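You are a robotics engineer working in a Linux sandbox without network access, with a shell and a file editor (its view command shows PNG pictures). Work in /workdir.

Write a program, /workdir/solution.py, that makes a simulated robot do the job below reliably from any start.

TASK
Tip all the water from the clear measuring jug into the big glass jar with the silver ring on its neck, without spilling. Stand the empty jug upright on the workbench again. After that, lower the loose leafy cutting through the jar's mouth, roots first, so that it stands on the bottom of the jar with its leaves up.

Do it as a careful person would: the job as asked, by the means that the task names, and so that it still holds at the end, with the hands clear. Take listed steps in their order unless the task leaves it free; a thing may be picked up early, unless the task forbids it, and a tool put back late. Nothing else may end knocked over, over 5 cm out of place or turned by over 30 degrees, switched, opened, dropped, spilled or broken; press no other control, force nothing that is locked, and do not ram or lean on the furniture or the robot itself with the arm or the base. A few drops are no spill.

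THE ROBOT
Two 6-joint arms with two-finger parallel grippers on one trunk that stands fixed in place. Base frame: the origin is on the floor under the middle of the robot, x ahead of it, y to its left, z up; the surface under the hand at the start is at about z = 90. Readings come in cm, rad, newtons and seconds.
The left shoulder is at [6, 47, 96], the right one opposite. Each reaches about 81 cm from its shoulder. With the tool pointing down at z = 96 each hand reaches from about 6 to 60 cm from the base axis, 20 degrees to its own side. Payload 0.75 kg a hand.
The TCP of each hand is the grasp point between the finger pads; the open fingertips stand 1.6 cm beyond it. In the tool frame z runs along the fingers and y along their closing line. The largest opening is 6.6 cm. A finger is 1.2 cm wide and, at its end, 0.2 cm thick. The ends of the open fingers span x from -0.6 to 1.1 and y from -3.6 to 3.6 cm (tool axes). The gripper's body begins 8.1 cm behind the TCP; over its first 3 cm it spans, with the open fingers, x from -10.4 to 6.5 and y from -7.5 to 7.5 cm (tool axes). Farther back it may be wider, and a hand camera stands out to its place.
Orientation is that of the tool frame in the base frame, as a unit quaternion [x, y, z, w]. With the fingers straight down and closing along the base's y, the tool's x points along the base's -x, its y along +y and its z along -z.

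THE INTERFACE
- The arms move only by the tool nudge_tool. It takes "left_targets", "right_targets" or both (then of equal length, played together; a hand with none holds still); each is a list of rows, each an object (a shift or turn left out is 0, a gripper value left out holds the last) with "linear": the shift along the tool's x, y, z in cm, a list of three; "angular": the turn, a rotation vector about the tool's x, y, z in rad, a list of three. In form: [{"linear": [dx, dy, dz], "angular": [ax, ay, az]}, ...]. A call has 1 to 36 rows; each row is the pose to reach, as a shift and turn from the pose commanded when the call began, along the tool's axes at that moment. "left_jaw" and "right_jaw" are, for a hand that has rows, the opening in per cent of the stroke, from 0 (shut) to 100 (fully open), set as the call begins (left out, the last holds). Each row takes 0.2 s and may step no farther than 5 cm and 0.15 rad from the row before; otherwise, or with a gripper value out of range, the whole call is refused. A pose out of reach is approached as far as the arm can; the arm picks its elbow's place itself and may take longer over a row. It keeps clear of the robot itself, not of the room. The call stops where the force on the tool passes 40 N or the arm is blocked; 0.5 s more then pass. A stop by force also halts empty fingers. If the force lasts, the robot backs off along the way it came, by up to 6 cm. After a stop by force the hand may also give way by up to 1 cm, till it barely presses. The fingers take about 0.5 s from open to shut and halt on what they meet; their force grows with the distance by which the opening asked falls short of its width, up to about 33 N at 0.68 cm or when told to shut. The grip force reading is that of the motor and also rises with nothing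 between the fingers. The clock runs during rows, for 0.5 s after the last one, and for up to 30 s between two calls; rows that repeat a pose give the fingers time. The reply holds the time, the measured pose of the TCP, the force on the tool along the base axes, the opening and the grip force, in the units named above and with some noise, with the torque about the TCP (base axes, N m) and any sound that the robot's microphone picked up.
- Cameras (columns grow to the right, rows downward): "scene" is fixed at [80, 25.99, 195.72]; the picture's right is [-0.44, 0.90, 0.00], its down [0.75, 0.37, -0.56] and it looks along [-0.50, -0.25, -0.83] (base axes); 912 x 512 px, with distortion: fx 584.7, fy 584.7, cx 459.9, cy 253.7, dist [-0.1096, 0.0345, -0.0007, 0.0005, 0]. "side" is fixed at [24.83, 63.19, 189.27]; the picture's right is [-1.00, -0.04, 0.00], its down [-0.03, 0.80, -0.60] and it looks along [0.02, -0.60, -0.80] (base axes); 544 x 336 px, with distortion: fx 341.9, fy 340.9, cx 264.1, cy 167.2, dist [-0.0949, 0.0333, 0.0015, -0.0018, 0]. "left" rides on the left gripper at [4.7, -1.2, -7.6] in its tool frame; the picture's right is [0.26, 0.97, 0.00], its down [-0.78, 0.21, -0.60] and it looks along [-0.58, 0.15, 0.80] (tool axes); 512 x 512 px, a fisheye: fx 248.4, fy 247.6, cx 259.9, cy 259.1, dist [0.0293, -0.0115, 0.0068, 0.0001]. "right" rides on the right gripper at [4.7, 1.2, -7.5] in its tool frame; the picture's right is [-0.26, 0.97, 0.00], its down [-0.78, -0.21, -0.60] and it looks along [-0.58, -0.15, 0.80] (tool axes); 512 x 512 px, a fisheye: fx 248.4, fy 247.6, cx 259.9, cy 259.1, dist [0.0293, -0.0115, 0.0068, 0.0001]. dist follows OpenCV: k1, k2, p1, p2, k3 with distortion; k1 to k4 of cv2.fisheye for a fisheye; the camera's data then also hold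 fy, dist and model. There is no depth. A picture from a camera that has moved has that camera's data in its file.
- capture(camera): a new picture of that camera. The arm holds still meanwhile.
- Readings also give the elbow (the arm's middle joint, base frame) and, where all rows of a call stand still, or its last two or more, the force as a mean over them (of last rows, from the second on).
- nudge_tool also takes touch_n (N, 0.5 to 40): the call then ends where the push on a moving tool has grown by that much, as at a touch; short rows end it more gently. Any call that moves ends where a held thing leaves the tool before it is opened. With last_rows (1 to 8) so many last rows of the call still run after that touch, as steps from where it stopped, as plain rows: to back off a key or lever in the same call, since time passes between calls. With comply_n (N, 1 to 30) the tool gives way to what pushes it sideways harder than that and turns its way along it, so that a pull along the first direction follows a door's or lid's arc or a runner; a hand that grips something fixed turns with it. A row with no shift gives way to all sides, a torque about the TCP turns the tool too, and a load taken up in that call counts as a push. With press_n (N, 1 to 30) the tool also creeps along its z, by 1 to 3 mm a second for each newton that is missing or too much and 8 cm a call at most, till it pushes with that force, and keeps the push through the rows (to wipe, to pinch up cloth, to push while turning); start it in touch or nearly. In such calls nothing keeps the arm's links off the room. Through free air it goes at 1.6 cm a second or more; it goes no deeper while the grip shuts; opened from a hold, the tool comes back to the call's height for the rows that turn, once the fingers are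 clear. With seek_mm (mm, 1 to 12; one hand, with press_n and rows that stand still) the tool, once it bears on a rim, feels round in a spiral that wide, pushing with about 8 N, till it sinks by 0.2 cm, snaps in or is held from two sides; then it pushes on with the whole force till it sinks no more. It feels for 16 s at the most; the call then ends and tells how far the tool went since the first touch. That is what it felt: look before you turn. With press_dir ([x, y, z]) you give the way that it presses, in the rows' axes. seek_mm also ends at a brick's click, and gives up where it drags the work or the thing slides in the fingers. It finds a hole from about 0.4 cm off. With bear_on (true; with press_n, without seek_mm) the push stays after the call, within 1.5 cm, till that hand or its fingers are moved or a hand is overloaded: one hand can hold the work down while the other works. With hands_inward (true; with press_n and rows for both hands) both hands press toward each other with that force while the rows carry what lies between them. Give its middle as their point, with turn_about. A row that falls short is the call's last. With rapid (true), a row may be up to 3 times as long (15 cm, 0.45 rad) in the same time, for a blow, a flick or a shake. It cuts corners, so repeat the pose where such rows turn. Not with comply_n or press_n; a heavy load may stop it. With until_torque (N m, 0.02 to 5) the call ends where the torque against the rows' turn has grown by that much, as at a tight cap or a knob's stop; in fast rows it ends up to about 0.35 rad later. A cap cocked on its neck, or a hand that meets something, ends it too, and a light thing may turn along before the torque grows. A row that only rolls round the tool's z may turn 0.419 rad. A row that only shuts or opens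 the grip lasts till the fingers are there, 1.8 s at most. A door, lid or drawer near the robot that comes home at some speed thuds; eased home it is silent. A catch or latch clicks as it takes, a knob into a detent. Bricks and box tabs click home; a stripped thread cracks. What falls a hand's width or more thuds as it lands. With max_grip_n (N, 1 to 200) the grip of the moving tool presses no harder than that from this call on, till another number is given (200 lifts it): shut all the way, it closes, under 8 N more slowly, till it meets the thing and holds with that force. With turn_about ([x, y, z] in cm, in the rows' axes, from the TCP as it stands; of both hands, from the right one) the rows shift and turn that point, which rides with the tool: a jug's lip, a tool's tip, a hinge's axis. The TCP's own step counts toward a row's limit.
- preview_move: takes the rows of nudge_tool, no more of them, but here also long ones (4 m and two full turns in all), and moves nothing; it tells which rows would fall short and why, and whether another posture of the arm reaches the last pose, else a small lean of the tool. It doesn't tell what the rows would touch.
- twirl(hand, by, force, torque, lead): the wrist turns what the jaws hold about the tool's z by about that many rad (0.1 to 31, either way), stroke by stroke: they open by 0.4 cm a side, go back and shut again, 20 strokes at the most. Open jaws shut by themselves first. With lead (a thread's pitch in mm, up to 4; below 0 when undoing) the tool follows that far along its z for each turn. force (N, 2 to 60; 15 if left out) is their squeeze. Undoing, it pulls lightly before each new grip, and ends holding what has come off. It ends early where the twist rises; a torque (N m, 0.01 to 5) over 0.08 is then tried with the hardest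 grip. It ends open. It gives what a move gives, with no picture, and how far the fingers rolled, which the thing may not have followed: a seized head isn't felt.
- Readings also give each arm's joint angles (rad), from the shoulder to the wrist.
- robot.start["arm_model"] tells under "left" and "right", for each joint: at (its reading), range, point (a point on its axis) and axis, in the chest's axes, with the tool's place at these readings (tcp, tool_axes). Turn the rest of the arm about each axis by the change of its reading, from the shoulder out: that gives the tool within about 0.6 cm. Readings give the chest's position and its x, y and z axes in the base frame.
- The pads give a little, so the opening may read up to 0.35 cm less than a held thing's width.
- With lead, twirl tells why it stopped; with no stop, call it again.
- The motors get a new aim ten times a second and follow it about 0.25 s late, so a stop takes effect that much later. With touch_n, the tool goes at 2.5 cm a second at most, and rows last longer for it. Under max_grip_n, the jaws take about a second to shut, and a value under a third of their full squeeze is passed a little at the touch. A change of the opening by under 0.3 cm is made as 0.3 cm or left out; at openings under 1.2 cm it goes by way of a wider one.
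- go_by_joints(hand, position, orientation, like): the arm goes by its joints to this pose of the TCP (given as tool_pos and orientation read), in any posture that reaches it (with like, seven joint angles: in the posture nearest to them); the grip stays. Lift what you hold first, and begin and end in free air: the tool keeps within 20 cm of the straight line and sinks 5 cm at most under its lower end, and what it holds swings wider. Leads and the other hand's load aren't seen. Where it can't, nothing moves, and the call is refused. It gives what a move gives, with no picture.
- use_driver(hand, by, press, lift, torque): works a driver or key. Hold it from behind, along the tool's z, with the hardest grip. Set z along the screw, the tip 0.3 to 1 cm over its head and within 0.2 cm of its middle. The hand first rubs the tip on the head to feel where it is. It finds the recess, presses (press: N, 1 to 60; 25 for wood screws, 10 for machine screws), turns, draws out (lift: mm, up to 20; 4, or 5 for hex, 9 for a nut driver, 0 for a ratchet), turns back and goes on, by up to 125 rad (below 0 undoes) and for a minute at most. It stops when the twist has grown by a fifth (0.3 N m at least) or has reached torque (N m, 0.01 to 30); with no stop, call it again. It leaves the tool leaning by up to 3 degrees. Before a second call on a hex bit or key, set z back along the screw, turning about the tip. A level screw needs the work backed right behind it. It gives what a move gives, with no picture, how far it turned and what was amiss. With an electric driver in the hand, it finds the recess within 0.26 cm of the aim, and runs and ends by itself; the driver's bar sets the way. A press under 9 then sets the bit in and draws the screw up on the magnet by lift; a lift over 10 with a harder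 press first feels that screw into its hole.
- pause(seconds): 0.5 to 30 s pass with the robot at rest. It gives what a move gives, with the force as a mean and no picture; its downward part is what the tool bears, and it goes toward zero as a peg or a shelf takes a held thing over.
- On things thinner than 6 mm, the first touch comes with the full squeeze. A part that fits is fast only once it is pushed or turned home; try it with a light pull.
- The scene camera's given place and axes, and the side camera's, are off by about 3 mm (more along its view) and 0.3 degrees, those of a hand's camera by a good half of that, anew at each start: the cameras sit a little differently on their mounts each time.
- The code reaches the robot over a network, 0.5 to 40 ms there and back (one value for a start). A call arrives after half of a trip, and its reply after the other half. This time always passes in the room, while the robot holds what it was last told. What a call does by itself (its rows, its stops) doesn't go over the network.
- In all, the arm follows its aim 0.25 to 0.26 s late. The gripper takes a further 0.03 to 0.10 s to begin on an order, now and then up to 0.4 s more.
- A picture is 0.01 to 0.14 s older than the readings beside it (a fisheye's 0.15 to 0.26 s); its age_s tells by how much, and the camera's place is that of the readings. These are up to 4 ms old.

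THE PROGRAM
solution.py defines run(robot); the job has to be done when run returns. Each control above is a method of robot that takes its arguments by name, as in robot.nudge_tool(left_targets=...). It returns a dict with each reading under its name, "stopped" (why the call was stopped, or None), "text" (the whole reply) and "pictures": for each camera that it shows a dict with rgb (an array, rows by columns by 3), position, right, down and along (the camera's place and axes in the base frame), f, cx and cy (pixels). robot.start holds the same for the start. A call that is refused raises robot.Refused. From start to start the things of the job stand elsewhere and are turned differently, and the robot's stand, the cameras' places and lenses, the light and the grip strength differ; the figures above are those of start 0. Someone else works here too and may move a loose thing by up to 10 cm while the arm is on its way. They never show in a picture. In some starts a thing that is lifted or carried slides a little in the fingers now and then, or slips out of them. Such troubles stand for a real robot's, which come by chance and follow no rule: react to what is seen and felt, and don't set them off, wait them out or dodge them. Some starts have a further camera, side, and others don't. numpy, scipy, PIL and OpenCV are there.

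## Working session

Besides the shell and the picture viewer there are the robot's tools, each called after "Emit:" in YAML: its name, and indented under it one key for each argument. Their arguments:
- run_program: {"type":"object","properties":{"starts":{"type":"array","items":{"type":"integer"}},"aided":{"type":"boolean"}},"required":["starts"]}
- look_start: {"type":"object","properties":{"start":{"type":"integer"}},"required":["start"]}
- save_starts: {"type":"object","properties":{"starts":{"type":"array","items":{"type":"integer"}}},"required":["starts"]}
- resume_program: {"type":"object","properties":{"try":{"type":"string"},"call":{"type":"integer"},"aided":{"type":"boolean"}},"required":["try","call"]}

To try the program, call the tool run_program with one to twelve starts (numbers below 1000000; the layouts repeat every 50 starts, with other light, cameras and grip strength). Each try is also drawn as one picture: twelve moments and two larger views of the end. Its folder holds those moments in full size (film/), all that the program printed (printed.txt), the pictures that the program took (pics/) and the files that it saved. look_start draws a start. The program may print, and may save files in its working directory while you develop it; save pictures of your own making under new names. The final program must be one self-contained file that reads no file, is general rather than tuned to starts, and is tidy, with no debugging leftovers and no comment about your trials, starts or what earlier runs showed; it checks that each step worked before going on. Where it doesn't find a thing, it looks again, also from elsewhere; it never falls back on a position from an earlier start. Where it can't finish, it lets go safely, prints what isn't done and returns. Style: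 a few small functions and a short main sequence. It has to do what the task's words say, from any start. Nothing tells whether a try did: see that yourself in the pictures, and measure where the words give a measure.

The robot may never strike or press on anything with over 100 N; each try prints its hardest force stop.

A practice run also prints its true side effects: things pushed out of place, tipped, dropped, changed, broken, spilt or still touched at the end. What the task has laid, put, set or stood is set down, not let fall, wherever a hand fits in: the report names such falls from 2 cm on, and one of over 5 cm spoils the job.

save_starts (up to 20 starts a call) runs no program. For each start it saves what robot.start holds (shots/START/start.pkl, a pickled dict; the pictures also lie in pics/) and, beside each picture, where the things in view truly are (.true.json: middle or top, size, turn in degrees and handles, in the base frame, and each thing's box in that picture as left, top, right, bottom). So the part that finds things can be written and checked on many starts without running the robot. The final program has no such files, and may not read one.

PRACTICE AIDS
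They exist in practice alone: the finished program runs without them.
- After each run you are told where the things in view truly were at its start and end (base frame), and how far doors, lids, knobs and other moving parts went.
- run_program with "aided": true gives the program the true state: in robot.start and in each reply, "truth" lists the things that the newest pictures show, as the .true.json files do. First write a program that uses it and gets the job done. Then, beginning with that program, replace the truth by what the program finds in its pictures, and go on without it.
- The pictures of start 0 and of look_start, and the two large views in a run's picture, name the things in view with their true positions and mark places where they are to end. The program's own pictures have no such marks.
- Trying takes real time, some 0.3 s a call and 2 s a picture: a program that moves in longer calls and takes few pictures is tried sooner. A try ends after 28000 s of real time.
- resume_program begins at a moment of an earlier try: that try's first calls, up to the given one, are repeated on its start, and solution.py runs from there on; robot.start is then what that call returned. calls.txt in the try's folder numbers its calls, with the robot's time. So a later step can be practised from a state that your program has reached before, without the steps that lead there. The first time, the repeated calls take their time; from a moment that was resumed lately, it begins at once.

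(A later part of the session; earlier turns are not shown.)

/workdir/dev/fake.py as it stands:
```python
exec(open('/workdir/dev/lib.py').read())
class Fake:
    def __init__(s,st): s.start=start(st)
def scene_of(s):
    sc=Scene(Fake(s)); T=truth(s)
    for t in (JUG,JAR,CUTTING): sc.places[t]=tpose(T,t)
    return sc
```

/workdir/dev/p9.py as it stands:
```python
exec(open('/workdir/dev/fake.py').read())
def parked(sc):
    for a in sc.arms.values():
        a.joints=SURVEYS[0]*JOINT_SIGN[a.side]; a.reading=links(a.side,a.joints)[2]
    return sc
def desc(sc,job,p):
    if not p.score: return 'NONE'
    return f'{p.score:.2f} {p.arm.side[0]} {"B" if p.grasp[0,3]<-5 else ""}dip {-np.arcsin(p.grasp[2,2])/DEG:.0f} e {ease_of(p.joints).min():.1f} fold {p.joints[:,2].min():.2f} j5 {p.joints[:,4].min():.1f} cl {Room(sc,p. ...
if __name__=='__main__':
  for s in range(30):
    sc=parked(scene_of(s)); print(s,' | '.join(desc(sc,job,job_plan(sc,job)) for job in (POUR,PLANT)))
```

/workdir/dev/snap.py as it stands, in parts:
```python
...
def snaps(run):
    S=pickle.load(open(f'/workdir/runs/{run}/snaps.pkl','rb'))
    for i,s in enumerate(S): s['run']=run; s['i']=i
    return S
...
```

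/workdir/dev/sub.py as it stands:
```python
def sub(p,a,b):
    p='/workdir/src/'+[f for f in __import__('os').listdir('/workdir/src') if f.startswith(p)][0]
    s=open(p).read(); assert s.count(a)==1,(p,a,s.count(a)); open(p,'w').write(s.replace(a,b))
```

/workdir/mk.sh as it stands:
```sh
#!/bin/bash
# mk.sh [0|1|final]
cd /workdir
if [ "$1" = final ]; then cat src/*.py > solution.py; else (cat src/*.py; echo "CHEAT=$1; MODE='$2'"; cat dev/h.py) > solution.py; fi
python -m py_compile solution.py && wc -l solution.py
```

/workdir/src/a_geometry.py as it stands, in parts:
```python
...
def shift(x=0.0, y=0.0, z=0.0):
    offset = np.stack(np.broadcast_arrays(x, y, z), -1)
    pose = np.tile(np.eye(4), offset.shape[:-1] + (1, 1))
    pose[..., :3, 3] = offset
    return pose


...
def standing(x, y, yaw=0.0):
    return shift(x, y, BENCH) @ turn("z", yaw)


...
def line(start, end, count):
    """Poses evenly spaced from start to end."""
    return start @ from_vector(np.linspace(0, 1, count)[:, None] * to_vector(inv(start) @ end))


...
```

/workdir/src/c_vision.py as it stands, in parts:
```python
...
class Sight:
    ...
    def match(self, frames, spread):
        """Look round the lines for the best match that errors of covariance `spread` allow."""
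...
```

```bash
cd /workdir
grep " plant cut\| plant jar" runs/039_start116/log.txt | sed 's/ b \[.*//; s/jar\/[slr]:[0-9.*-]* //g; s/ ev .* tilt/ tilt/; s/ was \[[^]]*\]//; s/cut\///g' | awk 'NR%4==3 || NR%4==0' | cut -c1-170; grep "plan cut" runs/039_start116/log.txt;  for d in runs/03[2-9]*/log.txt; do echo -n "$(echo $d | cut -c6-8,14-17):$(( ($(grep -c ' plant jar' $d) - 3) / 4 )) "; done
```

```text
29 n211 t286 plant s:1.00*0.1 l:1.00*0.7 r:0.97*0.5 tilt 1 true [ 0.01  0.6  18.35] err [-0.08 -0.48 -0.13] rot [ 1. -0.  2.] w 0.14
30 n217 t292 plant s:1.00*0.1 l:1.00*0.7 r:1.00*0.5 tilt 2 true [-0.15  0.31 17.35] err [ 0.01 -0.09 -0.1 ] rot [-0. -0.  1.] w 0.14
33 n236 t310 plant s:1.00*0.1 l:1.00*0.7 r:0.97*0.5 tilt 0 true [-0.06  0.24 18.3 ] err [-0.01 -0.22 -0.14] rot [-0. -0.  2.] w 0.14
34 n242 t316 plant s:1.00*0.1 l:0.99*0.7 r:1.00*0.5 tilt 2 true [ 0.06  0.32 17.31] err [-0.02 -0.2  -0.07] rot [0. 0. 1.] w 0.14
37 n261 t335 plant s:1.00*0.1 l:0.98*0.7 r:1.00*0.5 tilt 0 true [-0.46  0.04 18.2 ] err [ 0.12 -0.2  -0.1 ] rot [0. 0. 2.] w 0.14
38 n267 t340 plant s:1.00*0.1 l:0.99*0.7 r:1.00*0.5 tilt 2 true [-0.49  0.09 17.36] err [ 0.03 -0.21 -0.09] rot [0. 0. 2.] w 0.14
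41 n286 t358 plant s:1.00*0.1 l:0.99*0.7 r:0.97*0.5 tilt 0 true [ 0.04  0.34 18.1 ] err [ 0.08 -0.25 -0.13] rot [ 0. -0.  2.] w 0.14
42 n292 t364 plant s:1.00*0.1 l:0.99*0.7 r:0.97*0.5 tilt 2 true [ 0.03  0.44 17.31] err [ 0.03 -0.1  -0.05] rot [-0. -0.  1.] w 0.14
45 n311 t382 plant s:1.00*0.1 l:0.98*0.7 r:0.98*0.5 tilt 0 true [-0.36  0.76 17.6 ] err [ 0.03 -0.39 -0.06] rot [1. 0. 1.] w 0.14
46 n317 t388 plant s:1.00*0.1 l:0.99*0.7 r:1.00*0.5 tilt 3 true [-0.39  0.6  17.42] err [ 0.08 -0.26 -0.05] rot [1. 0. 1.] w 0.14
49 n336 t408 plant s:1.00*0.1 l:0.99*0.7 r:1.00*0.5 tilt 1 true [ 0.17 -0.05 18.02] err [-0.17 -0.31  0.  ] rot [ 1. -1.  2.] w 0.14
50 n342 t414 plant s:1.00*0.1 l:0.99*0.7 r:1.00*0.5 tilt 3 true [-0.11  0.29 17.27] err [ 0.12 -0.27 -0.07] rot [1. 0. 1.] w 0.14
53 n361 t435 plant s:1.00*0.1 l:0.99*0.7 r:1.00*0.5 tilt 1 true [-0.04  0.25 18.13] err [ 0.15 -0.03 -0.14] rot [-1.  0.  2.] w 0.14
54 n367 t442 plant s:1.00*0.1 l:0.98*0.7 r:1.00*0.5 tilt 2 true [ 0.    0.47 17.38] err [ 0.02 -0.24 -0.11] rot [1. 0. 1.] w 0.14
57 n386 t463 plant s:1.00*0.1 l:0.98*0.7 r:1.00*0.5 tilt 1 true [-0.88  0.28 18.24] err [ 0.17 -0.36 -0.1 ] rot [0. 0. 1.] w 0.14
58 n392 t469 plant s:1.00*0.1 l:1.00*0.7 r:1.00*0.5 tilt 3 true [-0.67  0.21 17.45] err [ 0.01 -0.26 -0.08] rot [1. 0. 1.] w 0.14
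61 n411 t490 plant s:1.00*0.1 l:0.99*0.7 r:1.00*0.5 tilt 1 true [-0.69 -0.19 18.25] err [ 0.24 -0.31 -0.15] rot [0. 1. 1.] w 0.14
62 n417 t496 plant s:1.00*0.1 l:0.99*0.8 r:1.00*0.5 tilt 1 true [ 0.07 -0.39 16.03] err [-0.12 -0.02 -0.05] rot [-0. -1.  1.] w 0.14
65 n449 t532 plant s:0.88*0.5 l:0.60*1.0 r:0.77*0.8 ev 2.8 | err [-0.33 -0.63 -0.32  0.58] jar [0.53 0.51]
  plan cutting 0.91 ('right', array([ 0.5 ,  0.1 , 21.37]), 22, 164)
  plan cutting 0.95 ('right', array([ 0.5 , -0.03, 21.45]), 22, 155)
032t63/:1 032t65/:1 032t66/:0 032t67/:1 032t68/:1 032t69/:1 034t63/:1 034t70/:1 034t72/:1 034t73/:1 034t74/:1 034t75/:1 034t77/:1 034t78/:1 035t102:1 035t105:1 035t108:1 035t111:1 038t32/:1 038t36/:1 039t112:1 039t113:1 039t114:1 039t115:1 039t116:9 039t117:2 039t118:1 039t119:1 039t120:1 039t121:2 
```

```bash
cd /workdir; cat > dev/window.py <<'E'
"""Where the jar's axis lay, in the cutting's frame, when the roots caught or had just passed."""
import re,glob,pickle,numpy as np
from PIL import Image,ImageDraw
pts=[]
for d in sorted(glob.glob('/workdir/runs/0[23]*')):
    if int(d.split('/')[-1][:3])<22: continue
    try: L=[l for l in open(d+'/log.txt') if re.match(r'\d+ n\d+ t\d+ plant jar.* true',l)]; S=pickle.load(open(d+'/snaps.pkl','rb'))
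    except OSError: continue
    for k,l in enumerate(L):
        f=lambda key: np.array(re.search(key+r' \[(.*?)\]',l)[1].split(),float)
        t,e=f('true'),f('err'); yaw=np.radians(S[int(l.split()[0])]['T']['pothos cutting']['yaw']); R=np.array([[np.cos(yaw),np.sin(yaw)],[-np.sin(yaw),np.cos(yaw)]])
        if k%4==3 and 15<t[2]<17.7: pts.append((t[2]>17,*(R@t[:2]),*(R@e[:2]),d[-7:]))
A=np.array([p[:5] for p in pts],float)
for c in 0,1: print('caught' if c else 'passed',int((A[:,0]==c).sum()),'mean true',A[A[:,0]==c,1:3].mean(0).round(2),'mean err',A[A[:,0]==c,3:5].mean(0).round(2))
im=Image.new('RGB',(500,500),'white'); D=ImageDraw.Draw(im); D.line([0,250,500,250],'grey'); D.line([250,0,250,500],'grey'); D.ellipse([125,125,375,375],outline='grey')
for c,x,y,*_,n in pts: u,v=250+250*x,250-250*y; D.ellipse([u-4,v-4,u+4,v+4],fill='red' if c else 'blue'); c and D.text((u+5,v),n[-3:],fill='red')
im.save('/workdir/pics/a.png')
E
python dev/window.py
```

```text
passed 59 mean true [0.01 0.04] mean err [-0.01 -0.01]
caught 13 mean true [ 0.42 -0.19] mean err [-0.14  0.12]
```

View /workdir/pics/a.png

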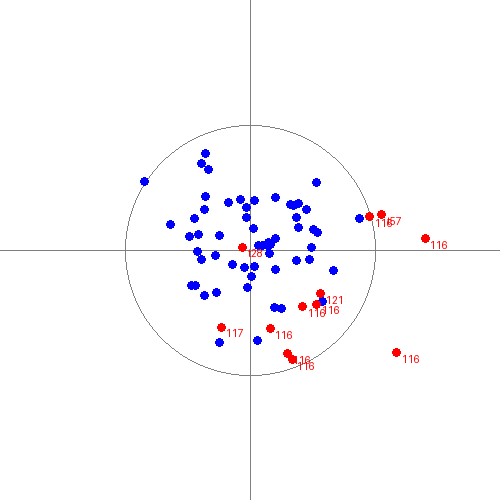

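```bash
cd /workdir; python - <<'E'
import sys; sys.path.insert(0,'dev')
from sub import sub
sub('b','''LEAVES = np.array([[0.1, -0.8, 25.3], [-5.8, -5.4, 25.3]])
''','''LEAVES = np.array([[0.1, -0.8, 25.3], [-5.8, -5.4, 25.3]])
ROOTS = np.array([0.08, -0.1])
''')
sub('g','''    """The cutting upright on the jar's axis, with its roots so high above the bench."""
    return standing(*jar[:2, 3], yaw) @ shift(z=height)
''','''    """The cutting upright with the middle of its roots on the jar's axis, so high above the bench."""
    return standing(*jar[:2, 3], yaw) @ shift(*-ROOTS, height)
''')
E
python dev/p9.py | diff - /tmp/new | head; ./mk.sh 0
```

```text
4,6c4,6
< 3 0.46 l dip 30 e 0.7 fold 1.14 j5 0.4 cl 5.9 | 0.36 r dip 12 e 0.7 fold 1.09 j5 0.6 cl 2.6
< 4 0.82 l dip 30 e 1.0 fold 1.21 j5 0.5 cl 6.7 | 0.61 r dip 12 e 0.8 fold 1.11 j5 0.5 cl 2.5
< 5 0.90 l dip 15 e 1.0 fold 1.19 j5 0.7 cl 4.4 | 0.70 r dip 12 e 0.9 fold 1.16 j5 0.5 cl 2.5
---
> 3 0.46 l dip 30 e 0.7 fold 1.14 j5 0.4 cl 5.9 | 0.37 r dip 2 e 1.2 fold 1.28 j5 0.7 cl 2.0
> 4 0.82 l dip 30 e 1.0 fold 1.21 j5 0.5 cl 6.7 | 0.60 r dip 12 e 0.8 fold 1.11 j5 0.5 cl 2.5
> 5 0.90 l dip 15 e 1.0 fold 1.19 j5 0.7 cl 4.4 | 0.71 r dip 12 e 0.9 fold 1.16 j5 0.5 cl 2.5
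8c8
< 7 0.81 l dip 5 e 1.0 fold 1.20 j5 0.6 cl 2.9 | 0.19 r dip 2 e 0.5 fold 1.01 j5 0.4 cl 1.6
1337 solution.py
```

Emit:
run_program:
  starts: [116,122,123,124,125,126,127,128,129]
  aided: true

```text
start 116: the program ran to its end; ended at 369 s after 270 calls; force stops 0; side effects: none; picture: runs/040_start116/film.png
truly, at the start (base frame, cm): measuring jug middle [33.0, 14.8, 97.2], turned 179.0 degrees; big mason jar middle [29.8, -8.7, 98.7], turned 50.0 degrees; workbench top top [58.5, -18.0, 90.0], turned -90.0 degrees; pothos cutting middle [32.5, -29.2, 103.9], turned 113.0 degrees; mason jar top [29.8, -8.7, 90.4], turned 50.0 degrees; bottle opener middle [35.5, 60.4, 90.6], turned -146.0 degrees; key ring middle [38.7, 62.5, 90.3], turned to -0.5 degrees (shut -5.0, open 150.0); pliers middle [51.4, -44.1, 90.8], turned -90.0 degrees; case clip middle [47.8, 62.1, 91.3], turned to -0.0 degrees (shut 0.0, open 90.0); 4 mm heat-shrink tube middle [50.8, 57.6, 90.7], turned -90.0 degrees; 4 mm heat-shrink tube middle [51.0, 58.9, 90.7], turned -90.0 degrees; 4 mm heat-shrink tube middle [50.7, 60.9, 90.7], turned -90.0 degrees; 4 mm heat-shrink tube middle [51.0, 61.8, 90.7], turned -89.0 degrees; 4 mm heat-shrink tube middle [50.7, 62.6, 90.7], turned -89.0 degrees; kitchen scale tare button middle [53.9, 31.5, 91.9], slid to -0.0 (shut 0.0, open 0.2); sponge middle [58.0, -53.5, 91.6]
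truly, at the end (base frame, cm): measuring jug middle [33.3, 14.7, 97.2], turned 179.0 degrees; big mason jar middle [29.8, -8.7, 98.7], turned 50.0 degrees; workbench top top [58.5, -18.0, 90.0], turned -90.0 degrees; pothos cutting middle [34.8, -9.2, 104.3], turned 156.0 degrees; jar ring middle [29.8, -8.7, 106.6], turned 50.0 degrees; bottle opener middle [35.5, 60.4, 90.6], turned -146.0 degrees; pliers middle [51.4, -44.1, 90.8], turned -90.0 degrees; key ring middle [38.7, 62.5, 90.3], turned to -0.5 degrees (shut -5.0, open 150.0); second drone motor middle [51.7, -26.2, 91.9], turned to -0.0 degrees (shut 0.0, open 360.0)
truly, parts that move: key ring turns from -5 (shut) to 150 (open) degrees: -0.5 at the start, -0.5 to -0.5 on the way, -0.5 at the end; case clip turns from 0 (shut) to 90 (open) degrees: -0 at the start, -0 to -0 on the way, -0 at the end; kitchen scale tare button slides from 0 (shut) to 2 (open) mm: -0 at the start, -0 to -0 on the way, -0 at the end; second drone motor turns from 0 (shut) to 360 (open) degrees: -0 at the start, -0 to -0 on the way, -0 at the end; second drone motor turns from 0 (shut) to 360 (open) degrees: -0 at the start, -0 to -0 on the way, -0 at the end; second drone motor turns from 0 (shut) to 360 (open) degrees: -0 at the start, -0 to -0 on the way, -0 at the end

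start 122: the program ran to its end; ended at 411 s after 268 calls; force stops 0; side effects: none; picture: runs/040_start122/film.png
truly, at the start (base frame, cm): measuring jug middle [48.4, 26.1, 97.2], turned 167.0 degrees; big mason jar middle [38.8, -0.9, 98.7], turned -134.0 degrees; workbench top top [68.5, -18.0, 90.0], turned -90.0 degrees; pothos cutting middle [40.9, -18.8, 103.9], turned 66.0 degrees; mason jar top [38.8, -0.9, 90.4], turned -134.0 degrees; bottle opener middle [45.5, 60.4, 90.6], turned -146.0 degrees; pliers middle [61.4, -44.1, 90.8], turned -90.0 degrees; case clip middle [57.8, 62.1, 91.3], turned to -0.0 degrees (shut 0.0, open 90.0); kitchen scale tare button middle [63.9, 31.5, 91.9], slid to -0.0 (shut 0.0, open 0.2); second drone motor middle [61.7, -26.2, 91.9], turned to -0.0 degrees (shut 0.0, open 360.0)
truly, at the end (base frame, cm): measuring jug middle [48.8, 25.8, 97.2], turned 166.0 degrees; big mason jar middle [38.8, -0.9, 98.7], turned -134.0 degrees; workbench top top [68.5, -18.0, 90.0], turned -90.0 degrees; pothos cutting middle [43.4, -0.9, 104.3], turned 161.0 degrees; mason jar top [38.8, -0.9, 90.4], turned -134.0 degrees; jar ring middle [38.8, -0.9, 106.6], turned -134.0 degrees
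truly, parts that move: case clip turns from 0 (shut) to 90 (open) degrees: -0 at the start, -0 to -0 on the way, -0 at the end; kitchen scale tare button slides from 0 (shut) to 2 (open) mm: -0 at the start, -0 to -0 on the way, -0 at the end; second drone motor turns from 0 (shut) to 360 (open) degrees: -0 at the start, -0 to -0 on the way, -0 at the end; key ring turns from -5 (shut) to 150 (open) degrees: -0.5 at the start, -0.5 to -0.5 on the way, -0.5 at the end; second drone motor turns from 0 (shut) to 360 (open) degrees: -0 at the start, -0 to -0 on the way, -0 at the end; second drone motor turns from 0 (shut) to 360 (open) degrees: -0 at the start, -0 to -0 on the way, -0 at the end
pour: the jug is not where it was

start 123: the program ran to its end; ended at 317 s after 239 calls; force stops 0; side effects: none; picture: runs/040_start123/film.png
truly, at the start (base frame, cm): measuring jug middle [36.9, 15.6, 97.2], turned 13.0 degrees; big mason jar middle [30.8, -0.5, 98.7], turned 4.0 degrees; workbench top top [58.5, -18.0, 90.0], turned -90.0 degrees; pothos cutting middle [33.9, -28.6, 103.9], turned 142.0 degrees; mason jar top [30.8, -0.5, 90.4], turned 4.0 degrees; bottle opener middle [35.5, 60.4, 90.6], turned -146.0 degrees; key ring middle [38.7, 62.5, 90.3], turned to -0.5 degrees (shut -5.0, open 150.0); pliers middle [51.4, -44.1, 90.8], turned -90.0 degrees; sponge middle [58.0, -53.5, 91.6]; 9 mm heat-shrink tube middle [56.2, 57.9, 90.6], turned -90.0 degrees; 9 mm heat-shrink tube middle [56.1, 58.9, 90.6], turned -90.0 degrees; second drone motor middle [51.7, -26.2, 91.9], turned to -0.0 degrees (shut 0.0, open 360.0); 9 mm heat-shrink tube middle [56.1, 59.9, 90.6], turned -90.0 degrees; 9 mm heat-shrink tube middle [56.2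, 60.9, 90.6], turned -90.0 degrees; 9 mm heat-shrink tube middle [56.2, 61.9, 90.6], turned -90.0 degrees; 9 mm heat-shrink tube middle [56.2, 62.9, 90.6], turned -90.0 degrees
truly, at the end (base frame, cm): measuring jug middle [37.2, 15.5, 97.2], turned 11.0 degrees; big mason jar middle [30.8, -0.5, 98.7], turned 4.0 degrees; workbench top top [58.5, -18.0, 90.0], turned -90.0 degrees; pothos cutting middle [35.2, 2.4, 104.3], turned -170.0 degrees; jar ring middle [30.8, -0.5, 106.6], turned 4.0 degrees; pliers middle [51.4, -44.1, 90.8], turned -90.0 degrees; bottle opener middle [35.5, 60.4, 90.6], turned -146.0 degrees; second drone motor middle [51.7, -26.2, 91.9], turned to -0.0 degrees (shut 0.0, open 360.0)
truly, parts that move: key ring turns from -5 (shut) to 150 (open) degrees: -0.5 at the start, -0.5 to -0.5 on the way, -0.5 at the end; second drone motor turns from 0 (shut) to 360 (open) degrees: -0 at the start, -0 to -0 on the way, -0 at the end; kitchen scale tare button slides from 0 (shut) to 2 (open) mm: -0 at the start, -0 to -0 on the way, -0 at the end; second drone motor turns from 0 (shut) to 360 (open) degrees: -0 at the start, -0 to -0 on the way, -0 at the end; second drone motor turns from 0 (shut) to 360 (open) degrees: -0 at the start, -0 to -0 on the way, -0 at the end

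start 124: the program ran to its end; ended at 315 s after 239 calls; force stops 0; side effects: none; picture: runs/040_start124/film.png
truly, at the start (base frame, cm): measuring jug middle [33.0, 33.7, 97.2], turned 100.0 degrees; big mason jar middle [38.9, 7.6, 98.7], turned -4.0 degrees; workbench top top [63.5, -18.0, 90.0], turned -90.0 degrees; pothos cutting middle [36.9, -23.6, 103.9], turned -148.0 degrees; mason jar top [38.9, 7.6, 90.4], turned -4.0 degrees; bottle opener middle [40.5, 60.4, 90.6], turned -146.0 degrees; pliers middle [56.4, -44.1, 90.8], turned -90.0 degrees; case clip middle [52.8, 62.1, 91.3], turned to -0.0 degrees (shut 0.0, open 90.0); kitchen scale tare button middle [58.9, 31.5, 91.9], slid to -0.0 (shut 0.0, open 0.2); second drone motor middle [56.7, -26.2, 91.9], turned to -0.0 degrees (shut 0.0, open 360.0); sponge middle [63.0, -53.5, 91.6]; 9 mm heat-shrink tube middle [61.2, 57.9, 90.6], turned -90.0 degrees; 9 mm heat-shrink tube middle [61.1, 58.9, 90.6], turned -90.0 degrees; jar ring middle [38.9, 7.6, 106.6], turned -4.0 degrees; 9 mm heat-shrink tube middle [61.1, 59.9, 90.6], turned -90.0 degrees; 9 mm heat-shrink tube middle [61.2, 60.9, 90.6], turned -90.0 degrees
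truly, at the end (base frame, cm): measuring jug middle [33.3, 33.0, 97.2], turned 101.0 degrees; big mason jar middle [38.9, 7.6, 98.7], turned -4.0 degrees; workbench top top [63.5, -18.0, 90.0], turned -90.0 degrees; pothos cutting middle [39.9, 12.3, 104.3], turned -127.0 degrees; mason jar top [38.9, 7.6, 90.4], turned -4.0 degrees; jar ring middle [38.9, 7.6, 106.6], turned -4.0 degrees; bottle opener middle [40.5, 60.4, 90.6], turned -146.0 degrees
truly, parts that move: case clip turns from 0 (shut) to 90 (open) degrees: -0 at the start, -0 to -0 on the way, -0 at the end; kitchen scale tare button slides from 0 (shut) to 2 (open) mm: -0 at the start, -0 to -0 on the way, -0 at the end; second drone motor turns from 0 (shut) to 360 (open) degrees: -0 at the start, -0 to -0 on the way, -0 at the end; key ring turns from -5 (shut) to 150 (open) degrees: -0.5 at the start, -0.5 to -0.5 on the way, -0.5 at the end; second drone motor turns from 0 (shut) to 360 (open) degrees: -0 at the start, -0 to -0 on the way, -0 at the end; second drone motor turns from 0 (shut) to 360 (open) degrees: -0 at the start, -0 to -0 on the way, -0 at the end

start 125: the program ran to its end; ended at 330 s after 245 calls; force stops 0; side effects: none; picture: runs/040_start125/film.png
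truly, at the start (base frame, cm): measuring jug middle [37.6, 16.9, 97.2], turned 92.0 degrees; big mason jar middle [31.9, 0.2, 98.7], turned 176.0 degrees; workbench top top [58.5, -18.0, 90.0], turned -90.0 degrees; pothos cutting middle [28.8, -27.7, 103.9], turned 61.0 degrees; mason jar top [31.9, 0.2, 90.4], turned 176.0 degrees; bottle opener middle [35.5, 60.4, 90.6], turned -146.0 degrees; key ring middle [38.7, 62.5, 90.3], turned to -0.5 degrees (shut -5.0, open 150.0); pliers middle [51.4, -44.1, 90.8], turned -90.0 degrees; case clip middle [47.8, 62.1, 91.3], turned to -0.0 degrees (shut 0.0, open 90.0); 4 mm heat-shrink tube middle [51.1, 61.4, 90.7], turned -90.0 degrees; kitchen scale tare button middle [53.9, 31.5, 91.9], slid to -0.0 (shut 0.0, open 0.2); sponge middle [58.0, -53.5, 91.6]; 9 mm heat-shrink tube middle [56.2, 57.9, 90.6], turned -90.0 degrees; 9 mm heat-shrink tube middle [56.1, 58.9, 90.6], turned -90.0 degrees; 9 mm heat-shrink tube middle [56.1, 59.9, 90.6], turned -90.0 degrees; second drone motor middle [51.7, -26.2, 91.9], turned to -0.0 degrees (shut 0.0, open 360.0)
truly, at the end (base frame, cm): measuring jug middle [37.4, 16.2, 97.2], turned 91.0 degrees; big mason jar middle [31.9, 0.2, 98.7], turned 176.0 degrees; workbench top top [58.5, -18.0, 90.0], turned -90.0 degrees; pothos cutting middle [34.4, -4.4, 104.3], turned 101.0 degrees; mason jar top [31.9, 0.2, 90.4], turned 176.0 degrees; bottle opener middle [35.5, 60.4, 90.6], turned -146.0 degrees; jar ring middle [31.9, 0.2, 106.6], turned 176.0 degrees; pliers middle [51.4, -44.1, 90.8], turned -90.0 degrees
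truly, parts that move: key ring turns from -5 (shut) to 150 (open) degrees: -0.5 at the start, -0.5 to -0.5 on the way, -0.5 at the end; case clip turns from 0 (shut) to 90 (open) degrees: -0 at the start, -0 to -0 on the way, -0 at the end; kitchen scale tare button slides from 0 (shut) to 2 (open) mm: -0 at the start, -0 to -0 on the way, -0 at the end; second drone motor turns from 0 (shut) to 360 (open) degrees: -0 at the start, -0 to -0 on the way, -0 at the end; second drone motor turns from 0 (shut) to 360 (open) degrees: -0 at the start, -0 to -0 on the way, -0 at the end; second drone motor turns from 0 (shut) to 360 (open) degrees: -0 at the start, -0 to -0 on the way, -0 at the end

start 126: the program ran to its end; ended at 843 s after 504 calls; force stops 2, the hardest at 40 N; side effects: none; picture: runs/040_start126/film.png
truly, at the start (base frame, cm): measuring jug middle [44.5, 25.8, 97.2], turned -176.0 degrees; big mason jar middle [55.9, -3.5, 98.7], turned -79.0 degrees; workbench top top [73.5, -23.0, 90.0], turned -90.0 degrees; pothos cutting middle [55.5, -21.0, 103.9], turned -71.0 degrees; mason jar top [55.9, -3.5, 90.4], turned -79.0 degrees; bottle opener middle [50.5, 55.4, 90.6], turned -146.0 degrees; case clip middle [62.8, 57.1, 91.3], turned to -0.0 degrees (shut 0.0, open 90.0); pliers middle [66.4, -49.1, 90.8], turned -90.0 degrees
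truly, at the end (base frame, cm): measuring jug middle [44.1, 16.1, 97.2], turned -178.0 degrees; big mason jar middle [55.9, -3.5, 98.7], turned -79.0 degrees; workbench top top [73.5, -23.0, 90.0], turned -90.0 degrees; pothos cutting middle [55.8, 1.7, 104.3], turned -112.0 degrees; mason jar top [55.9, -3.5, 90.4], turned -79.0 degrees
truly, parts that move: case clip turns from 0 (shut) to 90 (open) degrees: -0 at the start, -0 to -0 on the way, -0 at the end; kitchen scale tare button slides from 0 (shut) to 2 (open) mm: -0 at the start, -0 to -0 on the way, -0 at the end; key ring turns from -5 (shut) to 150 (open) degrees: -0.5 at the start, -0.5 to -0.5 on the way, -0.5 at the end; second drone motor turns from 0 (shut) to 360 (open) degrees: -0 at the start, -0 to -0 on the way, -0 at the end; second drone motor turns from 0 (shut) to 360 (open) degrees: -0 at the start, -0 to -0 on the way, -0 at the end; second drone motor turns from 0 (shut) to 360 (open) degrees: -0 at the start, -0 to -0 on the way, -0 at the end; second drone motor turns from 0 (shut) to 360 (open) degrees: -0 at the start, -0 to -0 on the way, -0 at the end; second drone motor turns from 0 (shut) to 360 (open) degrees: -0 at the start, -0 to -0 on the way, -0 at the end
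pour: the right arm was stopped: stopped in row 4 (right hand): the force on the tool passed its limit at 40 N (the readings are from after the stop); the commanded pose is now the measured one
pour: the right arm was stopped: stopped in row 6 (right hand): the force on the tool passed its limit at 40 N (the readings are from after the stop); the commanded pose is now the measured one

start 127: the program ran to its end; ended at 349 s after 273 calls; force stops 0; side effects: none; picture: runs/040_start127/film.png
truly, at the start (base frame, cm): measuring jug middle [38.3, 29.2, 97.2], turned -150.0 degrees; big mason jar middle [30.7, 1.3, 98.7], turned -4.0 degrees; workbench top top [58.5, -18.0, 90.0], turned -90.0 degrees; pothos cutting middle [40.3, -13.5, 103.9], turned 176.0 degrees; mason jar top [30.7, 1.3, 90.4], turned -4.0 degrees; bottle opener middle [35.5, 60.4, 90.6], turned -146.0 degrees; pliers middle [51.4, -44.1, 90.8], turned -90.0 degrees; case clip middle [47.8, 62.1, 91.3], turned to -0.0 degrees (shut 0.0, open 90.0); kitchen scale tare button middle [53.9, 31.5, 91.9], slid to -0.0 (shut 0.0, open 0.2); sponge middle [58.0, -53.5, 91.6]; 9 mm heat-shrink tube middle [56.2, 57.9, 90.6], turned -90.0 degrees; 9 mm heat-shrink tube middle [56.1, 58.9, 90.6], turned -90.0 degrees; second drone motor middle [51.7, -26.2, 91.9], turned to -0.0 degrees (shut 0.0, open 360.0); 9 mm heat-shrink tube middle [56.1, 59.9, 90.6], turned -90.0 degrees; 9 mm heat-shrink tube middle [56.2, 60.9, 90.6], turned -90.0 degrees; 9 mm heat-shrink tube middle [56.2, 61.9, 90.6], turned -90.0 degrees
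truly, at the end (base frame, cm): measuring jug middle [38.9, 29.1, 97.2], turned -149.0 degrees; big mason jar middle [30.7, 1.3, 98.7], turned -4.0 degrees; workbench top top [58.5, -18.0, 90.0], turned -90.0 degrees; pothos cutting middle [33.2, 5.0, 104.3], turned -146.0 degrees; mason jar top [30.7, 1.3, 90.4], turned -4.0 degrees; jar ring middle [30.7, 1.3, 106.6], turned -4.0 degrees; bottle opener middle [35.5, 60.4, 90.6], turned -146.0 degrees; pliers middle [51.4, -44.1, 90.8], turned -90.0 degrees; second drone motor middle [51.7, -26.2, 91.9], turned to -0.0 degrees (shut 0.0, open 360.0)
truly, parts that move: case clip turns from 0 (shut) to 90 (open) degrees: -0 at the start, -0 to -0 on the way, -0 at the end; kitchen scale tare button slides from 0 (shut) to 2 (open) mm: -0 at the start, -0 to -0 on the way, -0 at the end; second drone motor turns from 0 (shut) to 360 (open) degrees: -0 at the start, -0 to -0 on the way, -0 at the end; key ring turns from -5 (shut) to 150 (open) degrees: -0.5 at the start, -0.5 to -0.5 on the way, -0.5 at the end; second drone motor turns from 0 (shut) to 360 (open) degrees: -0 at the start, -0 to -0 on the way, -0 at the end; second drone motor turns from 0 (shut) to 360 (open) degrees: -0 at the start, -0 to -0 on the way, -0 at the end

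start 128: the program ran to its end; ended at 353 s after 247 calls; force stops 0; side effects: none; picture: runs/040_start128/film.png
truly, at the start (base frame, cm): measuring jug middle [36.7, 35.9, 97.2], turned -48.0 degrees; big mason jar middle [37.4, 4.8, 98.7], turned -125.0 degrees; workbench top top [58.5, -18.0, 90.0], turned -90.0 degrees; pothos cutting middle [38.0, -18.5, 103.9], turned 121.0 degrees; mason jar top [37.4, 4.8, 90.4], turned -125.0 degrees; bottle opener middle [35.5, 60.4, 90.6], turned -146.0 degrees; key ring middle [38.7, 62.5, 90.3], turned to -0.5 degrees (shut -5.0, open 150.0); pliers middle [51.4, -44.1, 90.8], turned -90.0 degrees; case clip middle [47.8, 62.1, 91.3], turned to -0.0 degrees (shut 0.0, open 90.0); kitchen scale tare button middle [53.9, 31.5, 91.9], slid to -0.0 (shut 0.0, open 0.2); sponge middle [58.0, -53.5, 91.6]; 9 mm heat-shrink tube middle [56.2, 57.9, 90.6], turned -90.0 degrees; 9 mm heat-shrink tube middle [56.1, 58.9, 90.6], turned -90.0 degrees; second drone motor middle [51.7, -26.2, 91.9], turned to -0.0 degrees (shut 0.0, open 360.0); 9 mm heat-shrink tube middle [56.1, 59.9, 90.6], turned -90.0 degrees; 9 mm heat-shrink tube middle [56.2, 60.9, 90.6], turned -90.0 degrees
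truly, at the end (base frame, cm): measuring jug middle [37.0, 36.1, 97.2], turned -48.0 degrees; big mason jar middle [37.4, 4.8, 98.7], turned -125.0 degrees; workbench top top [58.5, -18.0, 90.0], turned -90.0 degrees; pothos cutting middle [41.4, 2.2, 104.3], turned 119.0 degrees; mason jar top [37.4, 4.8, 90.4], turned -125.0 degrees; jar ring middle [37.4, 4.8, 106.6], turned -125.0 degrees; bottle opener middle [35.5, 60.4, 90.6], turned -146.0 degrees; pliers middle [51.4, -44.1, 90.8], turned -90.0 degrees; second drone motor middle [51.7, -26.2, 91.9], turned to -0.0 degrees (shut 0.0, open 360.0)
truly, parts that move: key ring turns from -5 (shut) to 150 (open) degrees: -0.5 at the start, -0.5 to -0.5 on the way, -0.5 at the end; case clip turns from 0 (shut) to 90 (open) degrees: -0 at the start, -0 to -0 on the way, -0 at the end; kitchen scale tare button slides from 0 (shut) to 2 (open) mm: -0 at the start, -0 to -0 on the way, -0 at the end; second drone motor turns from 0 (shut) to 360 (open) degrees: -0 at the start, -0 to -0 on the way, -0 at the end; second drone motor turns from 0 (shut) to 360 (open) degrees: -0 at the start, -0 to -0 on the way, -0 at the end; second drone motor turns from 0 (shut) to 360 (open) degrees: -0 at the start, -0 to -0 on the way, -0 at the end

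start 129: the program ran to its end; ended at 752 s after 395 calls; force stops 0; side effects: big cutting was dropped, not set down; picture: runs/040_start129/film.png
truly, at the start (base frame, cm): measuring jug middle [38.4, 14.1, 97.2], turned -59.0 degrees; big mason jar middle [39.7, -3.8, 98.7], turned 81.0 degrees; workbench top top [63.5, -23.0, 90.0], turned -90.0 degrees; pothos cutting middle [43.9, -18.5, 103.9], turned 171.0 degrees; mason jar top [39.7, -3.8, 90.4], turned 81.0 degrees; bottle opener middle [40.5, 55.4, 90.6], turned -146.0 degrees; key ring middle [43.7, 57.5, 90.3], turned to -0.5 degrees (shut -5.0, open 150.0); case clip middle [52.8, 57.1, 91.3], turned to -0.0 degrees (shut 0.0, open 90.0); pliers middle [56.4, -49.1, 90.8], turned -90.0 degrees; 4 mm heat-shrink tube middle [55.7, 55.9, 90.7], turned -90.0 degrees; second drone motor middle [56.7, -31.2, 91.9], turned to -0.0 degrees (shut 0.0, open 360.0); 9 mm heat-shrink tube middle [61.2, 52.9, 90.6], turned -90.0 degrees; 9 mm heat-shrink tube middle [61.1, 53.9, 90.6], turned -90.0 degrees; 9 mm heat-shrink tube middle [61.1, 54.9, 90.6], turned -90.0 degrees; 9 mm heat-shrink tube middle [61.2, 55.9, 90.6], turned -90.0 degrees; 9 mm heat-shrink tube middle [61.2, 56.9, 90.6], turned -90.0 degrees
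truly, at the end (base frame, cm): measuring jug middle [37.1, 15.5, 97.2], turned -94.0 degrees; big mason jar middle [40.0, -3.8, 98.7], turned 76.0 degrees; workbench top top [63.5, -23.0, 90.0], turned -90.0 degrees; pothos cutting middle [56.8, -3.4, 97.9], turned 132.0 degrees; mason jar top [40.0, -3.8, 90.4], turned 76.0 degrees; bottle opener middle [40.5, 55.4, 90.6], turned -146.0 degrees; jar ring middle [40.0, -3.8, 106.6], turned 76.0 degrees; key ring middle [43.7, 57.5, 90.3], turned to -0.5 degrees (shut -5.0, open 150.0)
truly, parts that move: key ring turns from -5 (shut) to 150 (open) degrees: -0.5 at the start, -0.5 to -0.5 on the way, -0.5 at the end; case clip turns from 0 (shut) to 90 (open) degrees: -0 at the start, -0 to -0 on the way, -0 at the end; second drone motor turns from 0 (shut) to 360 (open) degrees: -0 at the start, -0 to -0 on the way, -0 at the end; kitchen scale tare button slides from 0 (shut) to 2 (open) mm: -0 at the start, -0 to -0 on the way, -0 at the end; second drone motor turns from 0 (shut) to 360 (open) degrees: -0 at the start, -0 to -0 on the way, -0 at the end; second drone motor turns from 0 (shut) to 360 (open) degrees: -0 at the start, -0 to -0 on the way, -0 at the end; second drone motor turns from 0 (shut) to 360 (open) degrees: -0 at the start, -0 to -0 on the way, -0 at the end
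pour: the jug is not where it was
pour: the jug is not where it was
plant: the right arm was stopped: stopped in row 13 (right hand): the held thing left the tool; the commanded pose is now the measured one
plant: the cutting is not where it was
plant: the cutting is not where it was
plant: the cutting is not where it was
plant: the cutting is not where it was
Not done: plant
```

```bash
cd /workdir; for d in runs/040*/log.txt; do echo -n "$(echo $d | cut -c6-8,14-17):$(( ($(grep -c ' plant jar' $d) - 3) / 4 )) "; done; echo; python dev/lip.py 040 | cut -c1-110; grep -H "!! call" runs/040*/log.txt runs/039*/log.txt| cut -c1-200
```

```text
040t116:2 040t122:1 040t123:1 040t124:1 040t125:1 040t126:1 040t127:2 040t128:1 040t129:0 
runs/040_start125/log.txt:  !! call 117 nudge_tool stand_jug>put_back ["left hand out of reach, approached as far as the arm can: row 1 (row 1: the arm can't take that pose from this posture; short by
runs/040_start126/log.txt:  !! call 113 nudge_tool pour ['stopped in row 4 (right hand): the force on the tool passed its limit at 40 N (the readings are from after the stop); the commanded pose is no
runs/040_start126/log.txt:  !! call 209 nudge_tool pour ['stopped in row 6 (right hand): the force on the tool passed its limit at 40 N (the readings are from after the stop); the commanded pose is no
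runs/040_start129/log.txt:  !! call 288 nudge_tool plant>fetch ['heard: thud', 'stopped in row 13 (right hand): the held thing left the tool; the commanded pose is now the measured one']Traceback (most recent call last):
  File "/workdir/dev/lip.py", line 19, in <module>
    print(run[4:],' '.join('%.0f°(%.1f,%.1f,%.1f,r%.0f)'%tuple(r[2:]) for r in track(run) if 63<r[2]<96))
                                                                               ~~~~~^^^^^
  File "/workdir/dev/lip.py", line 14, in track
    p=rd(log[i][2])@line(h0,h1,len(idx)+1)[k+1]; lip=place(p,LIP[None])[0]-j[:3,3]; b=np.arctan2(-p[1,2],-p[0,2])
                    ^^^^
NameError: name 'line' is not defined. Did you mean: 'Lines'?
```

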